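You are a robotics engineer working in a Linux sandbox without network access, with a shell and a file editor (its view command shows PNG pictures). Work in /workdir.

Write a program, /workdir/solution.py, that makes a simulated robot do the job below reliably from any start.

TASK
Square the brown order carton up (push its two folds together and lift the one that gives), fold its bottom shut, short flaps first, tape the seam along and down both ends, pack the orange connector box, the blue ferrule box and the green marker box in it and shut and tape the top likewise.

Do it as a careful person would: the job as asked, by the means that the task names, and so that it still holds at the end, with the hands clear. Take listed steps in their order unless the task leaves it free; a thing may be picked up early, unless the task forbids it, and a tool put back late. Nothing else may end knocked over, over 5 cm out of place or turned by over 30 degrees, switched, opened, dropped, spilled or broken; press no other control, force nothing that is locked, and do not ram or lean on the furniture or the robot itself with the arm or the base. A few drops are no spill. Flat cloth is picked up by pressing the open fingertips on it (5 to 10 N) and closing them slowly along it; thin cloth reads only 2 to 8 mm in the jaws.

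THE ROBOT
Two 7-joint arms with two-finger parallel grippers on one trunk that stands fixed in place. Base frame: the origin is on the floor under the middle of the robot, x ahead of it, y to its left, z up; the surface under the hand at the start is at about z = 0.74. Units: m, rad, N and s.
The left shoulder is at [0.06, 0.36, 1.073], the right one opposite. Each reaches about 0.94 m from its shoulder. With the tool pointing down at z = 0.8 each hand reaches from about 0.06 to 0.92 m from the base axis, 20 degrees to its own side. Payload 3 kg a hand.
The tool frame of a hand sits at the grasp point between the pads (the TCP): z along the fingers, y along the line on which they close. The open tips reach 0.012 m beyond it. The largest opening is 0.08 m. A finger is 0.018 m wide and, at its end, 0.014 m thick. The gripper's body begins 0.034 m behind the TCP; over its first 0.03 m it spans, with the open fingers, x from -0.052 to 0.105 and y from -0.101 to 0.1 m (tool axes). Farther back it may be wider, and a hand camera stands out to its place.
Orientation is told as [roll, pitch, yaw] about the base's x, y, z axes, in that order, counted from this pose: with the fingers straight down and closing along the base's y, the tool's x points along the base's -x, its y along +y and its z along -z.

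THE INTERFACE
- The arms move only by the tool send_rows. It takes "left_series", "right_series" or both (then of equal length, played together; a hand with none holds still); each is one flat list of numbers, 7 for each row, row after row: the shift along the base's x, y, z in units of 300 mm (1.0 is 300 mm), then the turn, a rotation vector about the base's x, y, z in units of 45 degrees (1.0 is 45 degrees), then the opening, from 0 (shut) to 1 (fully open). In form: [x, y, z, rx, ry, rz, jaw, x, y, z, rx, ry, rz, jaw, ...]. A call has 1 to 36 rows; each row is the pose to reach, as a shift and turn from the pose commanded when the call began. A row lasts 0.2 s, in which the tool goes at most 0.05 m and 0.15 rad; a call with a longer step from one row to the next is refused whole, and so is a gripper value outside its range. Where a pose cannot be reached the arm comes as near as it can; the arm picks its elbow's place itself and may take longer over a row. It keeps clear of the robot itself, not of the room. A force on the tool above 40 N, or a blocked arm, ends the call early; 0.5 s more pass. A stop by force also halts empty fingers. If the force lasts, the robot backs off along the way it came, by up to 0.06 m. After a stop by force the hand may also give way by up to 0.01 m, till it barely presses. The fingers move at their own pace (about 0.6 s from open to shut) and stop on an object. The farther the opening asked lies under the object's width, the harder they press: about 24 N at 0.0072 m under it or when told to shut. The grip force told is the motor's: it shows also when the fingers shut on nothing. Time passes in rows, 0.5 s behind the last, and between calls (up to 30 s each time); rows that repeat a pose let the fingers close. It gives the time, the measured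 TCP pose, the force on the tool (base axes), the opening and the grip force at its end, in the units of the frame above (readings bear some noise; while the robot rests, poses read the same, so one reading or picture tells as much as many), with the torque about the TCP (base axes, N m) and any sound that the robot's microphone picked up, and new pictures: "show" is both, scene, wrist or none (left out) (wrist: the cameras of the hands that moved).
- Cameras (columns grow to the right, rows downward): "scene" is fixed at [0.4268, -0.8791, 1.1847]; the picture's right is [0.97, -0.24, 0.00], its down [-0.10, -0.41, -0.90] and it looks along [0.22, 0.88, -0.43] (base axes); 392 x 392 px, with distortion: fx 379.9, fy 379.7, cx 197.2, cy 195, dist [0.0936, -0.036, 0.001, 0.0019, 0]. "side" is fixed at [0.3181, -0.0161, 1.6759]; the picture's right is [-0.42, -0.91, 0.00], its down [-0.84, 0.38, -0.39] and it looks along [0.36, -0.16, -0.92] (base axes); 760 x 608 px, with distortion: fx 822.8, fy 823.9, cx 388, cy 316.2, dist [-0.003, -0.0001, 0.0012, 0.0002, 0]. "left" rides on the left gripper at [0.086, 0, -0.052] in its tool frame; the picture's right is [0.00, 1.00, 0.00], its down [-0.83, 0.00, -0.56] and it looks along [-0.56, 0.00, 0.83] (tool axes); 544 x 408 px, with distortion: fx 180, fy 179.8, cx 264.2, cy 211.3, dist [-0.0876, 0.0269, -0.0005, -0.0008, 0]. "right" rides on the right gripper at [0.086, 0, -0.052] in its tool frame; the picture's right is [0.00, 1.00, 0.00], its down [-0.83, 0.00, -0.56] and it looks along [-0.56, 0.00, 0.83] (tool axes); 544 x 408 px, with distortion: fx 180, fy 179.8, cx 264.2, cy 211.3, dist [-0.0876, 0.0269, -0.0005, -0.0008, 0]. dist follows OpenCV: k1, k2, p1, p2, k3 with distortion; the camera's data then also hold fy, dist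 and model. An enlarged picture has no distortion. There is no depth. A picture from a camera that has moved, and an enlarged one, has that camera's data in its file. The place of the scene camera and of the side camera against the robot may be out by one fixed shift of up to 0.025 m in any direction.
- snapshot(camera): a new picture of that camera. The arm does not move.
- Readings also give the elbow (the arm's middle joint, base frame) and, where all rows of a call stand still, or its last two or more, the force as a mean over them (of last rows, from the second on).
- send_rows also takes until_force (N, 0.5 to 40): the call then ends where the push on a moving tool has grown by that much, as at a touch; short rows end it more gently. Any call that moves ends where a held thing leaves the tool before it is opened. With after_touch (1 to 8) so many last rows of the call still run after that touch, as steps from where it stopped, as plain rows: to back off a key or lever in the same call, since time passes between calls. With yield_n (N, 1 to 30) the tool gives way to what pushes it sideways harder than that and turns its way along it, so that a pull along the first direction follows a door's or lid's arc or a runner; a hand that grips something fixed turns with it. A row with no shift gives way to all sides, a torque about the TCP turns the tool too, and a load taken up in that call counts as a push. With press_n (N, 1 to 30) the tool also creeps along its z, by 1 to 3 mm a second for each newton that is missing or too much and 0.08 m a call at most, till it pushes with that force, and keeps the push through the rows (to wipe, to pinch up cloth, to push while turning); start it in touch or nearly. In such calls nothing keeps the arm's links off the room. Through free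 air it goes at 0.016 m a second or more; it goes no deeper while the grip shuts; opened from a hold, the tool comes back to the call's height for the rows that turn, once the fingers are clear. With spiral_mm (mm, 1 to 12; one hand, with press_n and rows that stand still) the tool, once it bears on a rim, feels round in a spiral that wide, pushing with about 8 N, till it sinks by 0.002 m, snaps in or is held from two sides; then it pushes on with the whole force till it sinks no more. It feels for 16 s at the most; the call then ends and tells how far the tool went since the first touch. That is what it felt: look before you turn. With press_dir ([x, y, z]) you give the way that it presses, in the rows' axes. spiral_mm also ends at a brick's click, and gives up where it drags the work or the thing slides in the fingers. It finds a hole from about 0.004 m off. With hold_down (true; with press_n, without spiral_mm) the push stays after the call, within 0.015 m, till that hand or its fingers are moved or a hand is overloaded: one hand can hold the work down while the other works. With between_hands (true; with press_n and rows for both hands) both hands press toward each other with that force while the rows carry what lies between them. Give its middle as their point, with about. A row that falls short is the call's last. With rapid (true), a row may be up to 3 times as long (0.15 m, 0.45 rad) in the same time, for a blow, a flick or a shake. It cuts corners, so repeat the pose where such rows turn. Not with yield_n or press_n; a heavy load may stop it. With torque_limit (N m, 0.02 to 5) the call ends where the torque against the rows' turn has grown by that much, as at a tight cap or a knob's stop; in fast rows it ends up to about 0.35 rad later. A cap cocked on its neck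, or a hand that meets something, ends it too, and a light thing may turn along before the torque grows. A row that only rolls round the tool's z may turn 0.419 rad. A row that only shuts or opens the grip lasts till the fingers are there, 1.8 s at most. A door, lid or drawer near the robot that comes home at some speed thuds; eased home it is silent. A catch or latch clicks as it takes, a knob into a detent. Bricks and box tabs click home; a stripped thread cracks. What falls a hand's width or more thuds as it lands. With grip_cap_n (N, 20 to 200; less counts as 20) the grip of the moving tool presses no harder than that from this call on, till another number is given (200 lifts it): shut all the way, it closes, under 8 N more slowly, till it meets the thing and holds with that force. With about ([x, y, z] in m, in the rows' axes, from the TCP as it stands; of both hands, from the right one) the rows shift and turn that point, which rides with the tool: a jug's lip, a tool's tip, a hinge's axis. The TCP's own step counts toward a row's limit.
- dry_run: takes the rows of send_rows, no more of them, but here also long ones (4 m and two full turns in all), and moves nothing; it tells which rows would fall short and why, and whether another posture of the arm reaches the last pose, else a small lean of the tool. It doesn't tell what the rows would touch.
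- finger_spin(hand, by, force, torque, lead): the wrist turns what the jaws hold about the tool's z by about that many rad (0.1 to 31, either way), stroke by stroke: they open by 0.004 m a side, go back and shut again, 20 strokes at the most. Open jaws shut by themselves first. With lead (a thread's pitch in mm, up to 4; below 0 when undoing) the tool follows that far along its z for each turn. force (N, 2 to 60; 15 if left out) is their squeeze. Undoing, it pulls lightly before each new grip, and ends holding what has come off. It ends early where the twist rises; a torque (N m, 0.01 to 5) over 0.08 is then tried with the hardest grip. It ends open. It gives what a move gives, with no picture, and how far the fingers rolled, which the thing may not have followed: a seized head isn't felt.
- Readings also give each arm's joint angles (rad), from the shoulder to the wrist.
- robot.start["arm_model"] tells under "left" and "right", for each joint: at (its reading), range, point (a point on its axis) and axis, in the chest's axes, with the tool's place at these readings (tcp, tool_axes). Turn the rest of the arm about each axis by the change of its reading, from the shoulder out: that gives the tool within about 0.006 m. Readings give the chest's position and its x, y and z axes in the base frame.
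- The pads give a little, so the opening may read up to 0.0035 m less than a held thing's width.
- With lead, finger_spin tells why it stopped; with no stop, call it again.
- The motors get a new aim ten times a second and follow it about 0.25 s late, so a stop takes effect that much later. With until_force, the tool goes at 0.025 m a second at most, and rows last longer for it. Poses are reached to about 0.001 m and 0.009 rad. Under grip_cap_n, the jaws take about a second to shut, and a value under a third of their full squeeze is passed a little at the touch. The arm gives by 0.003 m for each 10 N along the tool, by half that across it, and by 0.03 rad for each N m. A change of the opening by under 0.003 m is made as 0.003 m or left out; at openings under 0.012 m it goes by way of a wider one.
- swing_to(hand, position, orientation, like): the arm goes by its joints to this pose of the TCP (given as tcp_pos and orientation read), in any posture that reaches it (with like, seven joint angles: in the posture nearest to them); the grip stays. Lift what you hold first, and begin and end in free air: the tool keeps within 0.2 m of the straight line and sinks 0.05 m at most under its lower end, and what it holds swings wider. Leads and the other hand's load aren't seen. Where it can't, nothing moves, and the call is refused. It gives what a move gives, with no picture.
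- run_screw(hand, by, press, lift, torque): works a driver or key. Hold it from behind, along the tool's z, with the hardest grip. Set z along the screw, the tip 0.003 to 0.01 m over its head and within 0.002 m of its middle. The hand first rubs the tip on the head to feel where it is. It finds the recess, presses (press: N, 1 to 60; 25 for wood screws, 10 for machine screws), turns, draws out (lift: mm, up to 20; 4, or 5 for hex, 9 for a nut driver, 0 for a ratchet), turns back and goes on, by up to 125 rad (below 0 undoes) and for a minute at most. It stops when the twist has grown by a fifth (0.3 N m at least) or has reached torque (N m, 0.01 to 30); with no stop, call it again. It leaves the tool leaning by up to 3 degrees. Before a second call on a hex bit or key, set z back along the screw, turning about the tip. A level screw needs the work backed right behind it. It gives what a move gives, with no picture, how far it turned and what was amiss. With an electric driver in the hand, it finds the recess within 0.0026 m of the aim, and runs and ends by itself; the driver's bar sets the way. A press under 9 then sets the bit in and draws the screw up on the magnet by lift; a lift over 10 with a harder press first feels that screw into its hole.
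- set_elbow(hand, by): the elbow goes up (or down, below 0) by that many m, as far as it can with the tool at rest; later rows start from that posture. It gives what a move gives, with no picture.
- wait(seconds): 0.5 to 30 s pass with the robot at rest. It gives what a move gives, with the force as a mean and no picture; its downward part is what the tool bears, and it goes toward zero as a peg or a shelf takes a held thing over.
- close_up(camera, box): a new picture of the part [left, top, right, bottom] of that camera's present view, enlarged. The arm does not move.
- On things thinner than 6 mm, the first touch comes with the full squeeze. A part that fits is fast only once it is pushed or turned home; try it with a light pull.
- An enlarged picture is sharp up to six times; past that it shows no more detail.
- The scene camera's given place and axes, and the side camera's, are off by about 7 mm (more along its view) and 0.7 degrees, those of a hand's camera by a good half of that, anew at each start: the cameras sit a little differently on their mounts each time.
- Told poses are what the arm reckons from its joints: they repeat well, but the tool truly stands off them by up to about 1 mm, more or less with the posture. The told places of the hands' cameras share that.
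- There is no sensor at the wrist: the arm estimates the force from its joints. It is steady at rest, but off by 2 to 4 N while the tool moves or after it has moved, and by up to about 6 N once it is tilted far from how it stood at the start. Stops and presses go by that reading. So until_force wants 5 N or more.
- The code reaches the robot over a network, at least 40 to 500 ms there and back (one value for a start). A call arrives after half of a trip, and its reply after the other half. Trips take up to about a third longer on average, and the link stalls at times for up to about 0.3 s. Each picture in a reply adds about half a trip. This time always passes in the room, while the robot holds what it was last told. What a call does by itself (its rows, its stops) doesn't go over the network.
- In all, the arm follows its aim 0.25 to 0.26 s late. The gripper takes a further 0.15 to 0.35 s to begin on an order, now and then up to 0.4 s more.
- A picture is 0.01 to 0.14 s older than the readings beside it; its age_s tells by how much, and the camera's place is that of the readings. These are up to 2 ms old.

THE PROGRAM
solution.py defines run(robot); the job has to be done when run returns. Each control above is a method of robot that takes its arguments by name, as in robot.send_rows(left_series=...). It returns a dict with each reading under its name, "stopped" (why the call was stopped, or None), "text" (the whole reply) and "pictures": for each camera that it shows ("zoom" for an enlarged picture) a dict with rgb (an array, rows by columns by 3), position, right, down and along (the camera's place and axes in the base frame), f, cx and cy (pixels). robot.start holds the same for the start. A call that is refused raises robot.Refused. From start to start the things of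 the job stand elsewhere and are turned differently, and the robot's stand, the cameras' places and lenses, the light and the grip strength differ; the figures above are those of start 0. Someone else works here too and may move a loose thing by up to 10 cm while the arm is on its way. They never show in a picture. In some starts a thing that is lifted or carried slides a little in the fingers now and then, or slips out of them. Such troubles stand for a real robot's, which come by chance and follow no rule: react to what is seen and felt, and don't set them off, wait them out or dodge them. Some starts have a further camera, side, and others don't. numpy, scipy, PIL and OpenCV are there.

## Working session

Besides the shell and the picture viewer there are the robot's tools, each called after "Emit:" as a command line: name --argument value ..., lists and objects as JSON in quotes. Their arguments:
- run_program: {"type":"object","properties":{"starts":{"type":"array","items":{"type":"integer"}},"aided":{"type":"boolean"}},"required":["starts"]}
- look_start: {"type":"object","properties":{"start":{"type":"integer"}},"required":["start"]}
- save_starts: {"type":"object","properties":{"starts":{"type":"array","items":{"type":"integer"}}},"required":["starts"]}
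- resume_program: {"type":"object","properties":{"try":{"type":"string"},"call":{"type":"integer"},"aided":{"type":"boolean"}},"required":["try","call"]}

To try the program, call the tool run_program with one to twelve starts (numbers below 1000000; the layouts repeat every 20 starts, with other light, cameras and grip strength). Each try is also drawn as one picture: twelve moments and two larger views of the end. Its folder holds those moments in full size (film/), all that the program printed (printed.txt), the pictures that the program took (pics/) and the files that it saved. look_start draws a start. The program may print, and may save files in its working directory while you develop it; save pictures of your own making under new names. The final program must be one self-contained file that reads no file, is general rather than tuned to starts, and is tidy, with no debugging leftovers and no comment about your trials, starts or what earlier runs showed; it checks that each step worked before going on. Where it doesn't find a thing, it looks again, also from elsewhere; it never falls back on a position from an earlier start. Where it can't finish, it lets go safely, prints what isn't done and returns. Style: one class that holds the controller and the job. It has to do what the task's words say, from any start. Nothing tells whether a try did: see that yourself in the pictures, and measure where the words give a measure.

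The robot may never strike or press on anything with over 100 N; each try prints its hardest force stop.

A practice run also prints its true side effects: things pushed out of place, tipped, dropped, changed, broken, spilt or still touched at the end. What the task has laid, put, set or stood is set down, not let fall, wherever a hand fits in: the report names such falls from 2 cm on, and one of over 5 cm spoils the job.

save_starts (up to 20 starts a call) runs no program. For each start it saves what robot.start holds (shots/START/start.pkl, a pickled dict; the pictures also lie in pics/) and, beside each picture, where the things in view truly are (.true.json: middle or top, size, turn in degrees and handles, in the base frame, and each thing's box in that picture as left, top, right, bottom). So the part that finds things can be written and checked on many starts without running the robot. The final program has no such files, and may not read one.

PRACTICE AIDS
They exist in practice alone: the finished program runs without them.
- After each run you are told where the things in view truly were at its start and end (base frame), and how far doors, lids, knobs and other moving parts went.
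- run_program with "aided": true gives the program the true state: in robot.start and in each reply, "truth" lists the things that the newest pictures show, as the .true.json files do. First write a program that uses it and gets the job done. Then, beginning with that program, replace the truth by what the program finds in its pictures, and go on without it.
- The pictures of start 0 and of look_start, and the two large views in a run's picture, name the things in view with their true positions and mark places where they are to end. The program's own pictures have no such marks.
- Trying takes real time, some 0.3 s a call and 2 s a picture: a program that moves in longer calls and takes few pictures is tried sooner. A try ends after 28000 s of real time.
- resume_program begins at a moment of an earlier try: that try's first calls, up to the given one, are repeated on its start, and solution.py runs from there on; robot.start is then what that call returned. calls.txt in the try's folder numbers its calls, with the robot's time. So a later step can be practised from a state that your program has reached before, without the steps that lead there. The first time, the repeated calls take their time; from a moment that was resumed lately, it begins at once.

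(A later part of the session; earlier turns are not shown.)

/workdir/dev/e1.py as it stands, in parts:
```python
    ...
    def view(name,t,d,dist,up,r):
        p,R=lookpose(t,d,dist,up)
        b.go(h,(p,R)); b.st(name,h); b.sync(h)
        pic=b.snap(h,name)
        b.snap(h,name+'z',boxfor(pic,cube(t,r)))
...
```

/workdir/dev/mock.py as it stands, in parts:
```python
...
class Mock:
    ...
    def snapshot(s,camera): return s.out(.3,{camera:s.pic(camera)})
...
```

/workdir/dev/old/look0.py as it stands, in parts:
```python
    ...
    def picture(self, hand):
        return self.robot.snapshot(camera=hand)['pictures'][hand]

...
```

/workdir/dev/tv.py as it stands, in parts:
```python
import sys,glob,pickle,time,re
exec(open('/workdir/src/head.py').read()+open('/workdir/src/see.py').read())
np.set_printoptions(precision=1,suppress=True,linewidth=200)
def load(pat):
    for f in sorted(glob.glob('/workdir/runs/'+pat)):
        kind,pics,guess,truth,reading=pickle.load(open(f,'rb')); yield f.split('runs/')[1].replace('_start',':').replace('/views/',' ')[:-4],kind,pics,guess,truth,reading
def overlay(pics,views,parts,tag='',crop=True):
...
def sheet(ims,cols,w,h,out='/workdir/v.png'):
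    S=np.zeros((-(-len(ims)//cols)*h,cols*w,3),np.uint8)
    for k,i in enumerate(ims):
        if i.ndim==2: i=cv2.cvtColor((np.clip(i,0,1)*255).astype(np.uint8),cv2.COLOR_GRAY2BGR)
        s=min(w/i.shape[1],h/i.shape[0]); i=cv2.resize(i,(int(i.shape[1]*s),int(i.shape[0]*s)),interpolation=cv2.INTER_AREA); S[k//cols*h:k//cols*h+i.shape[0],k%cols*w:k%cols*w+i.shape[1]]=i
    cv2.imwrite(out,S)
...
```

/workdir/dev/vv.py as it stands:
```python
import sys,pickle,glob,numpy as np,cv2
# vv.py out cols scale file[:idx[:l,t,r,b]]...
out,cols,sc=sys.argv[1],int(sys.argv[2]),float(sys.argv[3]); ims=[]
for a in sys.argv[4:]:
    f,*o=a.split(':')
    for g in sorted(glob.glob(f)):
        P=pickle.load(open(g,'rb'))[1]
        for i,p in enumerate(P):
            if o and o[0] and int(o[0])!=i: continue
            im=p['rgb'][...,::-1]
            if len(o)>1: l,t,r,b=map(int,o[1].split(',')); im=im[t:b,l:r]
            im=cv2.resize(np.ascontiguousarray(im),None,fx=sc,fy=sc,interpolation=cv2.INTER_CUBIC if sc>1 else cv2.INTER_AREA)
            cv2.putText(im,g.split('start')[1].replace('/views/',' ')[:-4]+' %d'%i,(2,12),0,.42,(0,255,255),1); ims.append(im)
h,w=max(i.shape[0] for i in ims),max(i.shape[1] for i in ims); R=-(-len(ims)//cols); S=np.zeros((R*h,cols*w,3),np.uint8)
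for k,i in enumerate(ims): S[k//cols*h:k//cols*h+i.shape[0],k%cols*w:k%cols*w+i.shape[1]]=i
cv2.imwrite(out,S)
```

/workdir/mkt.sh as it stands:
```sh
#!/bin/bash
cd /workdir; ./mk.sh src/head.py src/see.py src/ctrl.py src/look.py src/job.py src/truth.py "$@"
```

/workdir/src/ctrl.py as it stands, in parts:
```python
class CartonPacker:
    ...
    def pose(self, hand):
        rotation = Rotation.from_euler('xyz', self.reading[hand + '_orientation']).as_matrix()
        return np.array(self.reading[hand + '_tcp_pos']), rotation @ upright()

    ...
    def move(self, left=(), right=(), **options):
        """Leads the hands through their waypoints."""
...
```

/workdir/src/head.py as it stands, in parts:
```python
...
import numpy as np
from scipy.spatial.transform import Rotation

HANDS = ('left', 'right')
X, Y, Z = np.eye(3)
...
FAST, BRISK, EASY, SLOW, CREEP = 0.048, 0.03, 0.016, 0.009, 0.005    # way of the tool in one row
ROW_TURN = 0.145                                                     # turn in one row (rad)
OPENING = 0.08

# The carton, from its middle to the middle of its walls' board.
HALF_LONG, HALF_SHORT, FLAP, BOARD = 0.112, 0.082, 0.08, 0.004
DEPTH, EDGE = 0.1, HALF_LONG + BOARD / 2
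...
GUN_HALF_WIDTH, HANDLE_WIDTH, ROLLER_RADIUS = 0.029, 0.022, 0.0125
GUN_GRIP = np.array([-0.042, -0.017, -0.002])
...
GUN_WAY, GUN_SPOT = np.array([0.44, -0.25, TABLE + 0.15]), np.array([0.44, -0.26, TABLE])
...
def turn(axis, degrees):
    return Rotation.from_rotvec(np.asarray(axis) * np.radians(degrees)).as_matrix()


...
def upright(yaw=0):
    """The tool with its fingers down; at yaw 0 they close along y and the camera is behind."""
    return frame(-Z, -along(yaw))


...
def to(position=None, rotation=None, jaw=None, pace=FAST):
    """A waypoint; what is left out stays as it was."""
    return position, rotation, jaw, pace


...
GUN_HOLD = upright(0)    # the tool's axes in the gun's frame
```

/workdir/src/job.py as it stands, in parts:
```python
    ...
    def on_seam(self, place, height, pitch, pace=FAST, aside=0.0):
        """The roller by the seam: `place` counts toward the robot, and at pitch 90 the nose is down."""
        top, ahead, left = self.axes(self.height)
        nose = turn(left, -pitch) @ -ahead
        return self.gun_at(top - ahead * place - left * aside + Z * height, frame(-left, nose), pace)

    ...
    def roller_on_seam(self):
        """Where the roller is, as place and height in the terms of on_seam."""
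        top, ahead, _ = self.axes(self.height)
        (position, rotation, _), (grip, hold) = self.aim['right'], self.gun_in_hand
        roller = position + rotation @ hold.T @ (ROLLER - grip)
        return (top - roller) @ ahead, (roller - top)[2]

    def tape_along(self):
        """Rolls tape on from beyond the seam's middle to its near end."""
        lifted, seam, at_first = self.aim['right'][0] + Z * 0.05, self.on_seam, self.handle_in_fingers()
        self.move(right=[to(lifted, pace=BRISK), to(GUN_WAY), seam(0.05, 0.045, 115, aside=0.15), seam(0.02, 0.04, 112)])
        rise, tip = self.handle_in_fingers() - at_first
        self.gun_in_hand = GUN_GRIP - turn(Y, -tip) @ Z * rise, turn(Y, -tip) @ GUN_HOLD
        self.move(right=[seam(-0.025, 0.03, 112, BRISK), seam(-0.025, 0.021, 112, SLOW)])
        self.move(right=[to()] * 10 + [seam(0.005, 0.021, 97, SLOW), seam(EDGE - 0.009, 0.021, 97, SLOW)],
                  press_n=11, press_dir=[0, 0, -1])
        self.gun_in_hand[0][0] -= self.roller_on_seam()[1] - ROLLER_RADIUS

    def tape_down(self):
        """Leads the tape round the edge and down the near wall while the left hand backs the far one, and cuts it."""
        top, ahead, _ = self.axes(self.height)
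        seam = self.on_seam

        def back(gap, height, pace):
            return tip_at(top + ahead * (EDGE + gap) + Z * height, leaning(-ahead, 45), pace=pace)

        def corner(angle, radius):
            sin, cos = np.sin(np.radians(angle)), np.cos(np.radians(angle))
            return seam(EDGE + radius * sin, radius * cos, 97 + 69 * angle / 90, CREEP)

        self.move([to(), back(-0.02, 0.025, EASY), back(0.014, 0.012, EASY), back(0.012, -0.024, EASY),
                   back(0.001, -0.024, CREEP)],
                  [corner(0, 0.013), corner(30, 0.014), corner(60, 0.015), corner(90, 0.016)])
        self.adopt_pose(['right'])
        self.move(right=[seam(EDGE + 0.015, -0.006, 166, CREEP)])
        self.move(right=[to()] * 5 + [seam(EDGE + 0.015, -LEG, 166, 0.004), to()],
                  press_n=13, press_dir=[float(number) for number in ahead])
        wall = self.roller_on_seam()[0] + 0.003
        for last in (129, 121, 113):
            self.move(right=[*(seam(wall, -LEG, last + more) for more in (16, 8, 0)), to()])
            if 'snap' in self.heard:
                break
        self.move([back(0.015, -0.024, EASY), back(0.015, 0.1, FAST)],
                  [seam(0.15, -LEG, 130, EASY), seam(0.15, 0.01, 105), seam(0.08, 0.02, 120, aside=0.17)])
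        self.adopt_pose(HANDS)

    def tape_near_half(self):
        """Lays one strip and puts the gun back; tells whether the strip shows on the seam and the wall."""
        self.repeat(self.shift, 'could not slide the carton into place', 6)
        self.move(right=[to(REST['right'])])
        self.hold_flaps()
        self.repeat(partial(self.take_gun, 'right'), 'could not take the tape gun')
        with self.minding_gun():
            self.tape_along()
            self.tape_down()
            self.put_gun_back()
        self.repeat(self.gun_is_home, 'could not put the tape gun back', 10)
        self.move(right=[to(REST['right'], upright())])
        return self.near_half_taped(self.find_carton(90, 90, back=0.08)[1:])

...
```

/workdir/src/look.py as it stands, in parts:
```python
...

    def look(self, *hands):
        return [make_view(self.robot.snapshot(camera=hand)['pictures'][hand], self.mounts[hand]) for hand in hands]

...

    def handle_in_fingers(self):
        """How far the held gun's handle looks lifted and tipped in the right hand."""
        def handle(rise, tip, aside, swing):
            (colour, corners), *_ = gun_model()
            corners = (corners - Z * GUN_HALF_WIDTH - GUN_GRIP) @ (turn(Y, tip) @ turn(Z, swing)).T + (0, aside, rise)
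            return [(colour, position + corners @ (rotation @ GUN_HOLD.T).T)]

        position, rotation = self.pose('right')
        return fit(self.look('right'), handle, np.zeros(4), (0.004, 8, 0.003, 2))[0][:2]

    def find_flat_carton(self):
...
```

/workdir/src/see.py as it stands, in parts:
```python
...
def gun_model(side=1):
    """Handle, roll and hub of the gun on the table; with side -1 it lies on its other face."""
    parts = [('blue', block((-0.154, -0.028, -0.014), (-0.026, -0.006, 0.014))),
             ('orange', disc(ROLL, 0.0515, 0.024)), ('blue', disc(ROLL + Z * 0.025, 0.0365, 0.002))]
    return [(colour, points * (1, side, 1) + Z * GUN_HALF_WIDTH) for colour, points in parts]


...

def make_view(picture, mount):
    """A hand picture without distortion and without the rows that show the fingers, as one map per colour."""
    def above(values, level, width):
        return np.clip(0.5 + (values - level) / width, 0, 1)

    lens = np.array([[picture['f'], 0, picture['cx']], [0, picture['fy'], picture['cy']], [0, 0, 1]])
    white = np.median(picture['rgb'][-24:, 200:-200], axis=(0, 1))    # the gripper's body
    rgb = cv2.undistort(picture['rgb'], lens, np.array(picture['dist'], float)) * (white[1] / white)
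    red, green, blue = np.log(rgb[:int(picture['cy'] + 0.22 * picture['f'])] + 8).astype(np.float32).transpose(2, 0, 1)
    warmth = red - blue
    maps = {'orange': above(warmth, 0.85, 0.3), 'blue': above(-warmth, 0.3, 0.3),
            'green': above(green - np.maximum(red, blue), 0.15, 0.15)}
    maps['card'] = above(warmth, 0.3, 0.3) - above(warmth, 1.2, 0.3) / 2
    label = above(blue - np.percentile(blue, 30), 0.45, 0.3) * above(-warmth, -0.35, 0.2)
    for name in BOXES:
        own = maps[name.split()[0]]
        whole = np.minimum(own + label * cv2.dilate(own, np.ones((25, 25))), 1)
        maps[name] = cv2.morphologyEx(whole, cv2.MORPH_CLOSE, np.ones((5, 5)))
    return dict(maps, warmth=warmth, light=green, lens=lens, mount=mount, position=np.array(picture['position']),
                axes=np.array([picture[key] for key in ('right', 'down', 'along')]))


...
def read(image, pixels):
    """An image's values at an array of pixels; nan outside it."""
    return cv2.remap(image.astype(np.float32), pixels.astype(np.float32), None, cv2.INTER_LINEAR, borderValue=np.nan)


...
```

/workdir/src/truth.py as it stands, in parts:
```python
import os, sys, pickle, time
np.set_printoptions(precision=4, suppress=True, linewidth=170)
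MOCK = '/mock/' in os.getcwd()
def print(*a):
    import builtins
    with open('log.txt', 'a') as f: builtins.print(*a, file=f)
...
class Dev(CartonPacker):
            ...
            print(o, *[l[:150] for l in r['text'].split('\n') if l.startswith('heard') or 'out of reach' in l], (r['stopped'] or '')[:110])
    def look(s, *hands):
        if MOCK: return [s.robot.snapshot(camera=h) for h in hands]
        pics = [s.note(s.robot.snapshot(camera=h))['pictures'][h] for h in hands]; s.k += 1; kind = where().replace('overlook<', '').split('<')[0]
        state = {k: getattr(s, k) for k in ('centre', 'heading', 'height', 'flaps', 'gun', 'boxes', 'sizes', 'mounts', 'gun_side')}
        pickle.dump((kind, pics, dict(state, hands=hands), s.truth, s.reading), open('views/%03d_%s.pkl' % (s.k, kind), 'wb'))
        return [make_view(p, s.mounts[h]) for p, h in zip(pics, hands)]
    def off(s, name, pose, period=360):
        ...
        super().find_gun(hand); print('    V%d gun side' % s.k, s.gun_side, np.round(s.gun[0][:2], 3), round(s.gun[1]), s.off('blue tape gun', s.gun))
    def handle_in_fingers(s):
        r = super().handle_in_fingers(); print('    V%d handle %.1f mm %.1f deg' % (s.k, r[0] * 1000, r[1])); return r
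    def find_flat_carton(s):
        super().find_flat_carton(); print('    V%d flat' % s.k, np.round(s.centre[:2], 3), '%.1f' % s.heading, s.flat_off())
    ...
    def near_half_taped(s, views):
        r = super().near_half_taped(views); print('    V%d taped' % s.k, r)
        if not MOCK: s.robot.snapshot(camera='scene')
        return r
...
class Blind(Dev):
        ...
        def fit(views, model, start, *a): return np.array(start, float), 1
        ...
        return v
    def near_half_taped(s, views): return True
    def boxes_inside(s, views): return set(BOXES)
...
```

```bash
cd /workdir; sed -i 's/\[to()\] \* 5 + \[seam(EDGE + 0.015, -LEG/[to()] * 15 + [seam(EDGE + 0.015, -LEG/' src/job.py; cat > dev/t21.py <<'E'
exec(open('/workdir/dev/tv.py').read())
ims=[]; Q=[]
for tag,kind,pics,st,T,r in list(load('050_start*/views/*handle*'))+list(load('045_start*/views/*handle*')):
    v=[make_view(pics[0],st['mounts']['right'])]
    position=np.array(r['right_tcp_pos']); rotation=Rotation.from_euler('xyz', r['right_orientation']).as_matrix()@upright()
    def handle(rise, tip, aside, swing):
        (colour, corners), *_ = gun_model()
        corners = (corners - Z * GUN_HALF_WIDTH - GUN_GRIP) @ (turn(Y, tip) @ turn(Z, swing)).T + (0, aside, rise)
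        return [('blue', position + corners @ (rotation @ GUN_HOLD.T).T)]
    F=[fit(v,handle,(0,t,0,0),(0.004,8,0.003,2)) for t in (0,6,12,16)]
    b=max(F,key=lambda f:f[1]); Q.append(b[1])
    if b[0][1]>2.5 or b[1]<.6 or abs(b[0][1]-F[0][0][1])>1: print(tag[:12],'flat' if rotation[2,2]<-.9 else 'hang',' '.join('%5.1f %5.1f %.2f |'%(f[0][0]*1000,f[0][1],f[1]) for f in F)); ims+=overlay(pics,v,handle(*b[0]),tag[:12]+' %.1f %.1f'%(b[0][0]*1000,b[0][1]),False)
print(np.sort(np.array(Q)*100).astype(int))
sheet(ims[:20],4,400,190)
E
python dev/t21.py
```

```text
050:100 017_ hang   3.0   2.8 0.35 |   3.8  13.7 0.67 |   0.0  12.0 0.00 |   3.7  16.5 0.48 |
050:102 017_ hang  -1.4  -0.8 0.20 |   0.8  10.8 0.26 |   0.5  13.4 0.26 |   0.0  16.0 0.00 |
050:102 024_ hang  -0.5  -1.6 0.09 |   0.9  10.1 0.08 |   0.3  13.5 0.09 |   0.0  16.0 0.00 |
050:102 029_ hang  -0.6  -1.6 0.11 |   0.8  10.2 0.15 |   0.3  13.5 0.11 |   0.0  16.0 0.00 |
050:102 046_ hang   0.5  -0.7 0.10 |   1.1   9.4 0.15 |   0.8  12.1 0.18 |   0.0  16.0 0.00 |
050:102 053_ hang  -0.0  -0.2 0.05 |   1.3   9.5 0.10 |   1.0  12.3 0.11 |   0.0  16.0 0.00 |
050:103 027_ hang  -5.4  -0.3 0.99 |  -5.6  -0.2 0.98 |   0.0  12.0 0.00 |  -0.1  14.6 1.00 |
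050:105 041_ hang  -4.9   6.4 0.92 |   0.0   6.0 0.00 |   0.1  17.4 1.00 |   0.3  17.5 0.80 |
050:106 019_ hang  -0.8  -2.9 0.04 |   0.0   6.0 0.00 |   0.0  12.0 0.00 |   0.0  16.0 0.00 |
050:106 026_ hang  -0.4  -1.7 0.02 |   0.0   6.0 0.00 |   0.0  12.0 0.00 |   0.0  16.0 0.00 |
050:106 043_ hang  -1.9  -1.4 0.35 |   1.3  10.1 0.39 |   1.1  12.2 0.43 |   0.0  16.0 0.00 |
050:106 050_ hang   0.0   0.0 0.00 |   0.0   6.0 0.00 |   0.0  12.0 0.00 |   0.0  16.0 0.00 |
050:107 027_ hang  -4.5   3.9 0.99 |  -0.3  12.6 1.00 |  -0.3  15.0 1.00 |   0.0  16.0 0.00 |
050:111 017_ hang  -4.2   4.1 1.00 |  -4.3   4.2 1.00 |  -0.7  15.4 1.00 |  -0.7  17.1 1.00 |
050:111 024_ hang  -3.9   3.6 0.42 |   0.0   7.6 0.24 |   0.0  12.0 0.00 |   0.0  16.0 0.00 |
050:111 029_ hang  -4.5   5.5 0.99 |  -4.6   5.6 0.99 |  -0.8  16.5 0.98 |  -0.8  18.1 0.98 |
050:111 046_ hang  -0.9   3.2 0.32 |   0.1   6.6 0.07 |   0.0  12.0 0.00 |   0.2  21.0 0.22 |
050:111 052_ hang  -1.7  -6.7 0.05 |   0.0   6.0 0.00 |  -0.9  11.7 0.14 |  -1.0  15.6 0.13 |
050:111 065_ hang  -2.9   7.0 0.98 |  -2.9   7.1 0.99 |  -0.2  17.4 0.98 |  -0.3  18.8 0.98 |
045:13 017_h hang  -5.1  -0.1 0.97 |  -5.2  -0.0 0.97 |   0.9  12.9 1.00 |   0.9  14.4 1.00 |
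045:17 027_h hang  -6.0  -0.2 0.99 |  -6.2  -0.0 0.99 |   0.0  12.0 0.00 |  -0.3  15.4 1.00 |
045:5 041_ha hang  -6.8   2.7 1.00 |  -6.9   2.8 1.00 |  -0.7  12.7 1.00 |  -0.6  15.2 0.97 |
045:5 053_ha hang  -6.6   7.0 1.00 |  -6.8   7.0 1.00 |   0.0  12.0 0.00 |  -0.9  17.0 1.00 |
[  0   2   4   9  11  13  14  17  25  31  41  42  66  98  98 100 100 100 100 100 100 100 100 100 100 100 100 100 100 100 100 100 100 100 100 100 100 100 100 100 100 100 100 100 100 100 100 100 100
 100 100 100 100 100 100 100 100 100 100 100 100 100 100 100 100 100 100 100 100 100 100 100 100 100 100 100 100 100 100 100 100 100 100 100 100 100 100 100 100 100 100 100 100 100 100 100 100 100
 100 100 100 100 100 100 100 100 100 100 100 100 100 100 100 100 100 100 100 100 100 100 100 100 100 100 100 100 100 100 100 100 100 100 100 100 100 100 100]
```

View /workdir/v.png

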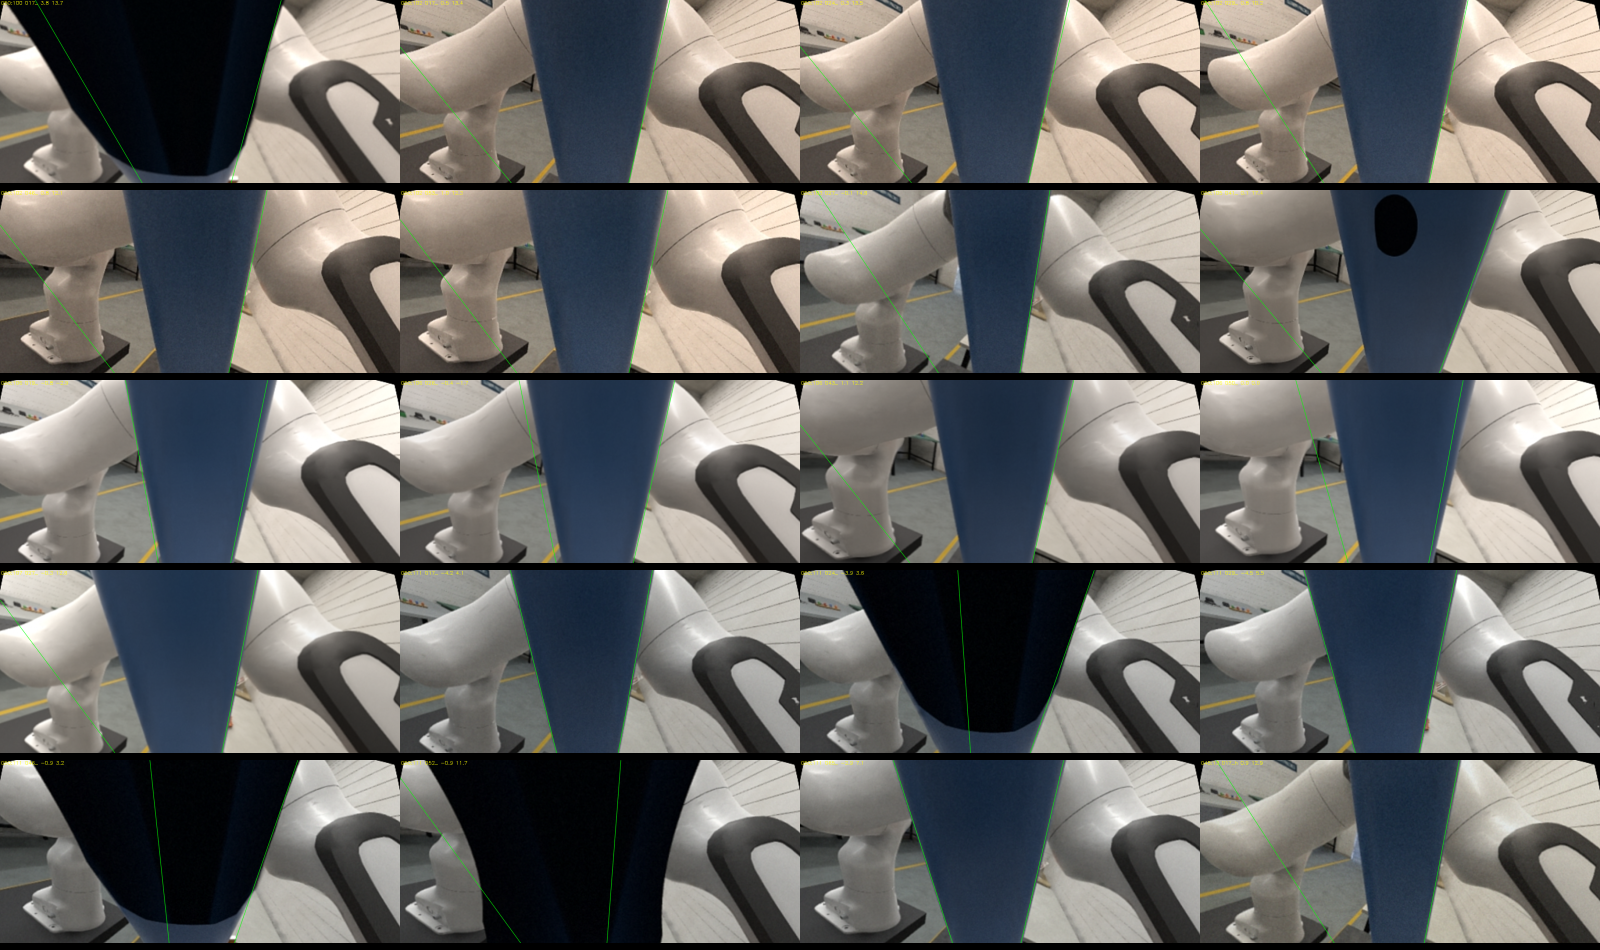

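```bash
cd /workdir; python - <<'E'
import re
p='src/see.py'; s=open(p).read()
s=s.replace('''def make_view(picture, mount):
    """A hand picture without distortion and without the rows that show the fingers, as one map per colour."""''','''def make_view(picture, mount, cut=0.22):
    """A hand picture without distortion, as one map per colour; the usual cut leaves out the fingers."""''')
s=s.replace("picture['cy'] + 0.22 * picture['f']","picture['cy'] + cut * picture['f']")
s+='''

def handle_line(view):
    """Height and tilt of the held handle's top, in the tool's axes; its width in a row tells how far off it is."""
    (focal, _, middle), (_, _, level) = view['lens'][:2]
    column, lit = int(middle), view['light'] > 3.3
    blue = lit & (view['warmth'] < np.median(view['warmth'][lit[:, column], column]) + 0.3)
    widths = blue[:, column:].argmin(1) + blue[:, column - 1::-1].argmin(1)
    depths = focal * HANDLE_WIDTH / np.maximum(widths, 1)
    rows, = np.nonzero((depths > 0.026) & (depths < 0.07))
    if len(rows) < 5:
        return np.full(2, np.nan)
    x, _, z = (CAMERA + depths[rows, None] * (CAMERA_ALONG + CAMERA_DOWN * (rows[:, None] - level) / focal)).T
    slope, height = theilslopes(-z, x, method='joint')[:2]
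    return np.array([height, np.degrees(np.arctan(slope))])
'''
open(p,'w').write(s)
p='src/head.py'; s=open(p).read()
s=s.replace("from scipy.spatial.transform import Rotation\n","from scipy.spatial.transform import Rotation\nfrom scipy.stats import theilslopes\n")
s=s.replace("OPENING = 0.08\n","OPENING = 0.08\nCAMERA, CAMERA_ALONG, CAMERA_DOWN = np.array([[0.086, 0, -0.052], [-0.56, 0, 0.83], [-0.83, 0, -0.56]])    # tool axes\n")
open(p,'w').write(s)
E
cat > dev/t22.py <<'E'
exec(open('/workdir/dev/tv.py').read())
import scipy; print(scipy.__version__)
last=None; out={}
for tag,kind,pics,st,T,r in list(load('050_start*/views/*handle*'))+list(load('045_start*/views/*handle*')):
    v=make_view(pics[0],st['mounts']['right'],.7)
    rotation=Rotation.from_euler('xyz', r['right_orientation']).as_matrix()@upright()
    h=handle_line(v)*(1000,1)
    if rotation[2,2]<-.9: last=h; continue
    t=T.get('blue tape gun'); ex=''
    if t and tag.startswith('045'):
        ex=' t%d'%t['tilt']
    out.setdefault(tag.split()[0],[]).append('%4.1f %4.1f d%5.1f %5.1f%s'%(*last,*(h-last),ex))
for k,v in out.items(): print(k,' | '.join(v))
E
python dev/t22.py; python - <<'E'
import pickle,numpy as np,glob
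from scipy.spatial.transform import Rotation as R
for s in (100,101,105,109):
    kind,pics,st,T,r=pickle.load(open(sorted(glob.glob('/workdir/runs/050_start%d/views/*handle*'%s))[0],'rb'))
    Rm=R.from_euler('xyz',r['right_orientation']).as_matrix()@np.diag([-1,1,-1]); p=pics[0]
    print(np.round((np.array(p['position'])-r['right_tcp_pos'])@Rm,4),np.round(np.array(p['along'])@Rm,3),np.round(np.array(p['right'])@Rm,3),p['f'],p['cx'],p['cy'],np.round(st['mounts']['right']*1000))
E
```

```text
1.16.1
050:100  8.5  1.2 d 13.3   7.2
050:101 19.3 -8.6 d -5.5   9.0 | 13.0  1.3 d  0.8  -0.9 | 12.9  1.4 d  1.4  -1.3 | 15.3 -5.4 d -1.5   5.1
050:102 22.0 -4.4 d -4.0   7.2 | 22.3 -4.8 d -5.6   8.4 | 23.2 -5.9 d -6.1   8.9 | 22.5 -5.4 d -4.5   7.8 | 22.9 -5.5 d -5.5   8.3
050:103 14.1 -7.1 d -7.8   8.2 | 14.9 -8.6 d -7.4   9.2 | 16.1 -8.7 d -7.8   9.3 | 14.8 -8.9 d -7.7   9.1
050:104 12.6 -8.5 d -9.1   9.7 | 11.8 -8.4 d -8.7   9.8 |  8.7 -7.2 d -6.1   8.7 | 10.1 -8.4 d -7.9   9.6
050:105 18.3 -6.9 d -5.5   8.8 | 17.8 -5.8 d -4.4   7.9 | 20.2 -8.0 d -7.2  17.3 | 19.8 -8.3 d -7.1  10.3
050:106 22.8 -4.2 d -4.5   7.5 | 21.4 -3.7 d -3.8   6.9 | 22.7 -5.7 d -4.1   7.9 | 23.3 -5.5 d -4.7   8.2
050:107 21.6 -4.7 d -6.9  12.3 | 21.8 -3.4 d -6.7   6.8 | 22.4 -4.1 d -6.5   6.9 | 22.4 -4.3 d -6.6   6.9
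050:108 20.3 -7.4 d -6.0   9.3 | 19.9 -7.1 d -6.0   9.3 | 15.4 -3.1 d -1.6   5.5 | 20.2 -8.0 d -6.2  10.1
050:109 12.7  1.0 d  0.3   0.1 | 18.8 -7.4 d -5.6   8.5 | 18.4 -6.8 d -5.1   8.0 | 18.7 -7.2 d -5.4   8.6
050:110  9.1  1.3 d -1.3  -0.1 |  9.4  0.7 d -3.1   0.8 |  7.6  1.0 d -1.8   0.1 |  8.8  0.7 d -2.5   0.4 |  9.0  0.6 d -2.7   0.7
050:111 15.8 -1.2 d -4.0   7.6 | 16.6 -4.6 d -0.9  16.8 | 15.5 -5.2 d -4.4  13.4 | 10.8  1.6 d -4.5  17.6 | 18.4 -6.4 d  0.5  26.2 | 15.8 -4.3 d -3.2   7.1 | 15.7 -2.0 d -3.1  11.1
045:10 21.0 -5.7 d -5.0   7.5 t90 | 20.5 -5.2 d -4.5   7.2 t90 | 20.3 -4.9 d -3.8   6.9 t90 | 20.0 -5.3 d -4.0   7.2 t90
045:13 18.0 -8.2 d -6.7   9.1 t90
045:17 13.9 -10.3 d -9.8  11.1 t90 | 14.2 -10.8 d-10.4  11.4 t90 | 13.0 -9.6 d -8.0  10.2 t90
045:4 13.0 -0.4 d -2.2   1.5 t90 | 13.2 -0.0 d -2.5   1.7 t90
045:5 14.0 -10.9 d -9.1  12.7 t91 | 13.7 -10.2 d -9.1  13.2 t92 | 12.8 -9.2 d -7.3  13.0 t92 | 13.1 -8.9 d -7.6  10.3 t90 | 14.3 -10.8 d -9.3  19.3 t96
[ 0.0866 -0.0008 -0.0531] [-0.561 -0.001  0.828] [-0.     1.     0.002] 180.0 264.2 211.3 [ 3.  3.  1.  6. -4.  2.]
[ 0.0873 -0.0002 -0.0524] [-0.562 -0.001  0.827] [-0.001  1.     0.   ] 180.0 264.2 211.3 [-1. -2.  3. -3. -2. -2.]
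[ 0.0856  0.0002 -0.0525] [-0.563  0.002  0.827] [ 0.001  1.    -0.001] 180.0 264.2 211.3 [-1.  0.  6.  1.  5. -1.]
[ 0.0858  0.0011 -0.0529] [-0.561 -0.     0.828] [0.001 1.    0.001] 180.0 264.2 211.3 [ 2.  0.  5.  2. -5.  1.]
```

```bash
cd /workdir; python - <<'E'
p='src/see.py'; s=open(p).read()
s=s[:s.index('def handle_line')]+'''def handle_points(view):
    """Points along the top of the handle that the hand holds; its width in a row tells how far off it is."""
    (focal, _, middle), (_, _, level) = view['lens'][:2]
    column, lit = int(middle), view['light'] > 3.3
    blue = lit & (view['warmth'] < np.median(view['warmth'][lit[:, column], column]) + 0.3)
    blue = binary_closing(blue, np.ones((1, 25))) & lit[:, [column]]
    depths = focal * HANDLE_WIDTH / np.maximum(blue[:, column:].argmin(1) + blue[:, column - 1::-1].argmin(1), 1)
    local = [(0, depth * (row - level) / focal, depth) for row, depth in enumerate(depths) if 0.026 < depth < 0.07]
    return view['position'] + (np.reshape(local, (-1, 3)) + view['mount'][:3]) @ view['axes']
'''
open(p,'w').write(s)
p='src/head.py'; s=open(p).read()
s=s.replace("from scipy.spatial.transform","from scipy.ndimage import binary_closing\nfrom scipy.spatial.transform")
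s=''.join(l for l in s.splitlines(True) if not l.startswith('CAMERA,'))
open(p,'w').write(s)
E
sed -i 's/    h=handle_line(v)\*(1000,1)/    x,_,z=((handle_points(v)-r["right_tcp_pos"])@rotation).T; sl,he=theilslopes(-z,x,method="joint")[:2]; h=np.array([he*1000,np.degrees(np.arctan(sl))])/; s/ t%d.%t\[.tilt.\]/ t%d'"'"'%t["tilt"]/; s/(\*last,\*(h-last),ex)/(*last,*(h-last),ex+" n%d"%len(x)*(len(x)<100))/' dev/t22.py; python dev/t22.py
```

```text
1.16.1
050:100 10.8  1.1 d 29.6  -5.2 n4
050:101 11.6  0.6 d -0.5  -0.4 | 11.0  0.8 d  0.0  -0.8 | 11.1  0.9 d  0.7  -1.1 | 11.3  0.2 d  0.6  -0.8
050:102 10.2  2.9 d -1.0  -0.3 | 10.2  2.2 d -2.0   1.0 | 10.5  2.2 d -1.9   0.5 | 10.0  2.0 d -0.8   0.0 | 10.3  2.1 d -1.1   0.4
050:103  9.9  0.6 d -1.3   0.4 |  9.5  1.0 d  0.2  -0.8 | 10.7  0.9 d -0.6  -0.4 |  9.1  0.6 d  0.1  -0.6
050:104 10.6  1.0 d -2.7  -0.0 | 10.4  1.2 d -2.7  -0.1 |  8.9  1.8 d -2.1  -0.6 |  8.9  1.3 d -1.8  -0.3
050:105  8.9  1.4 d -1.5   0.3 |  9.1  1.7 d -0.1   0.2 |  9.4  1.3 d -1.4   7.9 |  8.7  1.3 d -1.1   0.5
050:106 10.0  3.3 d -2.0  -0.3 |  9.6  2.8 d -2.6   0.1 |  9.4  2.4 d -0.8  -0.4 |  9.4  2.9 d -1.1  -0.5
050:107  9.5  2.6 d -2.1   4.8 |  9.7  2.9 d -2.9   0.1 | 10.4  2.4 d -2.0   0.1 | 10.4  1.9 d -3.0   0.3
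050:108 12.2  1.5 d -1.6   0.3 | 11.9  1.8 d -1.7   0.3 | 10.2  2.4 d -1.1  -0.2 | 11.5  1.5 d -0.9   0.5
050:109  9.5  2.1 d -1.3  -1.1 | 10.2  1.5 d -1.3  -0.5 | 10.3  1.6 d -1.3  -0.7 |  9.9  1.9 d -1.1  -0.9
050:110 12.0  1.2 d -0.6  -0.3 | 12.6  0.5 d -3.4   0.7 | 10.7  1.0 d -2.4  -0.0 | 11.8  0.5 d -2.6   0.4 | 12.2  0.4 d -2.6   0.6
050:111 13.0  0.7 d -3.9   5.4 | 12.7  0.9 d  1.2  10.9 n98 | 12.6  0.6 d -4.1   7.4 | 11.6  1.4 d -7.7  17.6 n72 | 13.0  1.0 d  nan   nan n0 | 12.3  1.1 d -1.7   1.4 | 12.9  0.9 d -1.8   8.0
045:10 10.6  1.9 d  0.2  -0.3 t90 | 10.5  2.1 d -0.0  -0.1 t90 | 10.2  2.4 d  1.7  -0.6 t90 |  9.8  2.3 d  0.4  -0.5 t90
045:13 10.2  1.3 d -0.6  -0.5 t90
045:17 10.2  0.5 d -1.4   0.1 t90 |  9.7  0.5 d -1.6  -0.2 t90 | 10.5  1.1 d -1.2  -0.7 t90
045:4 11.2  0.6 d -0.7   0.4 t90 | 11.3  0.9 d -2.0   0.6 t90
045:5  8.3  1.2 d  0.2   0.4 t91 |  8.3  1.8 d -0.5   0.9 t92 |  9.0  1.4 d -0.5   2.0 t92 |  9.1  1.4 d -0.5  -0.3 t90 |  9.2  1.3 d -0.8   6.9 t96/workdir/dev/t22.py:7: SmallSampleWarning: One or more sample arguments is too small; all returned values will be NaN. See documentation for sample size requirements.
  x,_,z=((handle_points(v)-r["right_tcp_pos"])@rotation).T; sl,he=theilslopes(-z,x,method="joint")[:2]; h=np.array([he*1000,np.degrees(np.arctan(sl))])
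```

```bash
cd /workdir; python - <<'E'
p='src/look.py'; s=open(p).read()
s=s.replace('''    def look(self, *hands):
        return [make_view(self.robot.snapshot(camera=hand)['pictures'][hand], self.mounts[hand]) for hand in hands]''','''    def look(self, *hands, cut=0.22):
        """Views of the hands' cameras; the usual cut leaves out the rows that show the fingers."""
        return [make_view(self.robot.snapshot(camera=hand)['pictures'][hand], self.mounts[hand], cut) for hand in hands]''')
a=s.index('    def handle_in_fingers'); b=s.index('    def find_flat_carton')
s=s[:a]+'''    def handle_in_fingers(self):
        """Height and tilt of the gun's handle in the right hand."""
        position, rotation = self.pose('right')
        x, _, z = ((handle_points(*self.look('right', cut=0.7)) - position) @ rotation).T
        if len(x) < 100:    # it has swung too near the camera to be seen
            return np.array([0.01, 16])
        slope, height = theilslopes(-z, x, method='joint')[:2]
        return np.array([height, np.degrees(np.arctan(slope))])

'''+s[b:]
open(p,'w').write(s)
p='src/see.py'; s=open(p).read()
s=s.replace('''def make_view(picture, mount, cut=0.22):
    """A hand picture without distortion, as one map per colour; the usual cut leaves out the fingers."""''','''def make_view(picture, mount, cut):
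    """A hand picture without distortion, as one map per colour, cut off at a slope below its middle."""''')
open(p,'w').write(s)
p='src/job.py'; s=open(p).read()
a=s.index('    def tape_along'); b=s.index('    def tape_down')
s=s[:a]+'''    def bring_gun(self):
        """Carries the gun to the carton's side; tells whether it still sits well enough in the fingers."""
        lifted, at_first = self.aim['right'][0] + Z * 0.05, self.handle_in_fingers()
        self.move(right=[to(lifted, pace=BRISK), to(GUN_WAY), self.on_seam(0.05, 0.045, 115, aside=0.15)])
        rise, tip = self.handle_in_fingers() - at_first
        self.gun_in_hand = GUN_GRIP - turn(Y, -tip) @ Z * rise, turn(Y, -tip) @ GUN_HOLD
        return tip < 10

    def tape_along(self):
        """Rolls tape on from beyond the seam's middle to its near end."""
        seam = self.on_seam
        self.move(right=[seam(0.02, 0.04, 112), seam(-0.025, 0.033, 112, BRISK), seam(-0.025, 0.026, 112, SLOW)])
        self.move(right=[to()] * 14 + [seam(0.005, 0.026, 97, SLOW), seam(EDGE - 0.009, 0.026, 97, SLOW)],
                  press_n=11, press_dir=[0, 0, -1])
        self.gun_in_hand[0][0] -= self.roller_on_seam()[1] - ROLLER_RADIUS

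'''+s[b:]
s=s.replace('''            self.tape_along()
            self.tape_down()
''','''            if self.bring_gun():
                self.tape_along()
                self.tape_down()
''')
open(p,'w').write(s)
p='src/truth.py'; s=open(p).read()
s=s.replace("def look(s, *hands):","def look(s, *hands, cut=.22):").replace("return [make_view(p, s.mounts[h]) for","return [make_view(p, s.mounts[h], cut) for")
s=s.replace("    def near_half_taped(s, views): return True","    def handle_in_fingers(s): s.look('right'); s.nh = getattr(s, 'nh', 0) + 1; return np.array([0, float(os.environ.get('TIP', 0)) * (s.nh % 4 == 2)])\n    def near_half_taped(s, views): return True")
open(p,'w').write(s)
p='dev/tv.py'; s=open(p).read()
s=s.replace("np.set_printoptions","make_view.__defaults__=(.22,)\nnp.set_printoptions",1); open(p,'w').write(s)
E
sed -n '/^#15[7-9] /,/^#180/p' runs/050_start110/log.txt | cut -c1-150 | head -24; grep -A3 "carry_box<park_box" runs/050_start110/log.txt | grep carry| cut -c1-150; python dev/vv.py v.png 3 1 'runs/050_start110/views/03[1-6]*'
```

```text
#158 t387 pack<<module> |r p[ 0.449 -0.281  1.08 ] 
#159 t391 pick_box<pack_box |l p[0.8   0.325 0.87 ] 
    V30 green marker box [0.797 0.325] 90 
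#161 t392 pick_box<pack_box |l p[0.796 0.324 0.801] 
#162 t394 pick_box<pack_box |l p[0.797 0.325 0.794] e[-0.  -0.5 23.9] stopped in row 2 (left hand): the force on the tool changed by as much as was as
#163 t395 pick_box<pack_box |l p[0.797 0.325 0.869] 
#164 t396 pick_box<pack_box |l p[0.796 0.325 0.87 ] 
    V31 green marker box [0.797 0.325] 90 
#166 t399 pick_box<pack_box |l p[0.797 0.325 0.799] 
#167 t400 pick_box<pack_box |l p[0.797 0.326 0.794] e[-0.2  0.5 24.4] stopped in row 2 (left hand): the force on the tool changed by as much as was as
#168 t401 pick_box<pack_box |l p[0.797 0.325 0.87 ] 
#169 t404 pick_box<pack_box |l p[0.797 0.325 0.869] 
    V32 green marker box [0.797 0.325] 90 
#171 t405 pick_box<pack_box |l p[0.797 0.325 0.8  ] 
#172 t406 pick_box<pack_box |l p[0.798 0.324 0.794] e[ 0.3 -1.  23.7] stopped in row 2 (left hand): the force on the tool changed by as much as was as
#173 t408 pick_box<pack_box |l p[0.797 0.325 0.87 ] 
#174 t409 pick_box<pack_box |l p[0.797 0.325 0.87 ] 
    V33 green marker box [0.798 0.325] 90 
#176 t410 pick_box<pack_box |l p[0.797 0.325 0.8  ] 
#177 t412 pick_box<pack_box |l p[0.798 0.325 0.771] 
    V34 between True [0.798 0.325] 90
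#179 t414 pick_box<pack_box |l p[0.797 0.325 0.77 ] w46.2 g43 M[-0.2  0.  -0. ] 
#180 t421 carry_box<pack_box |l p[0.518 0.12  0.988] 
#13 t19 carry_box<park_box |l p[0.8   0.325 0.851] 
#20 t30 carry_box<park_box |l p[0.72  0.325 0.859] 
#27 t42 carry_box<park_box |l p[0.641 0.325 0.856] 
```

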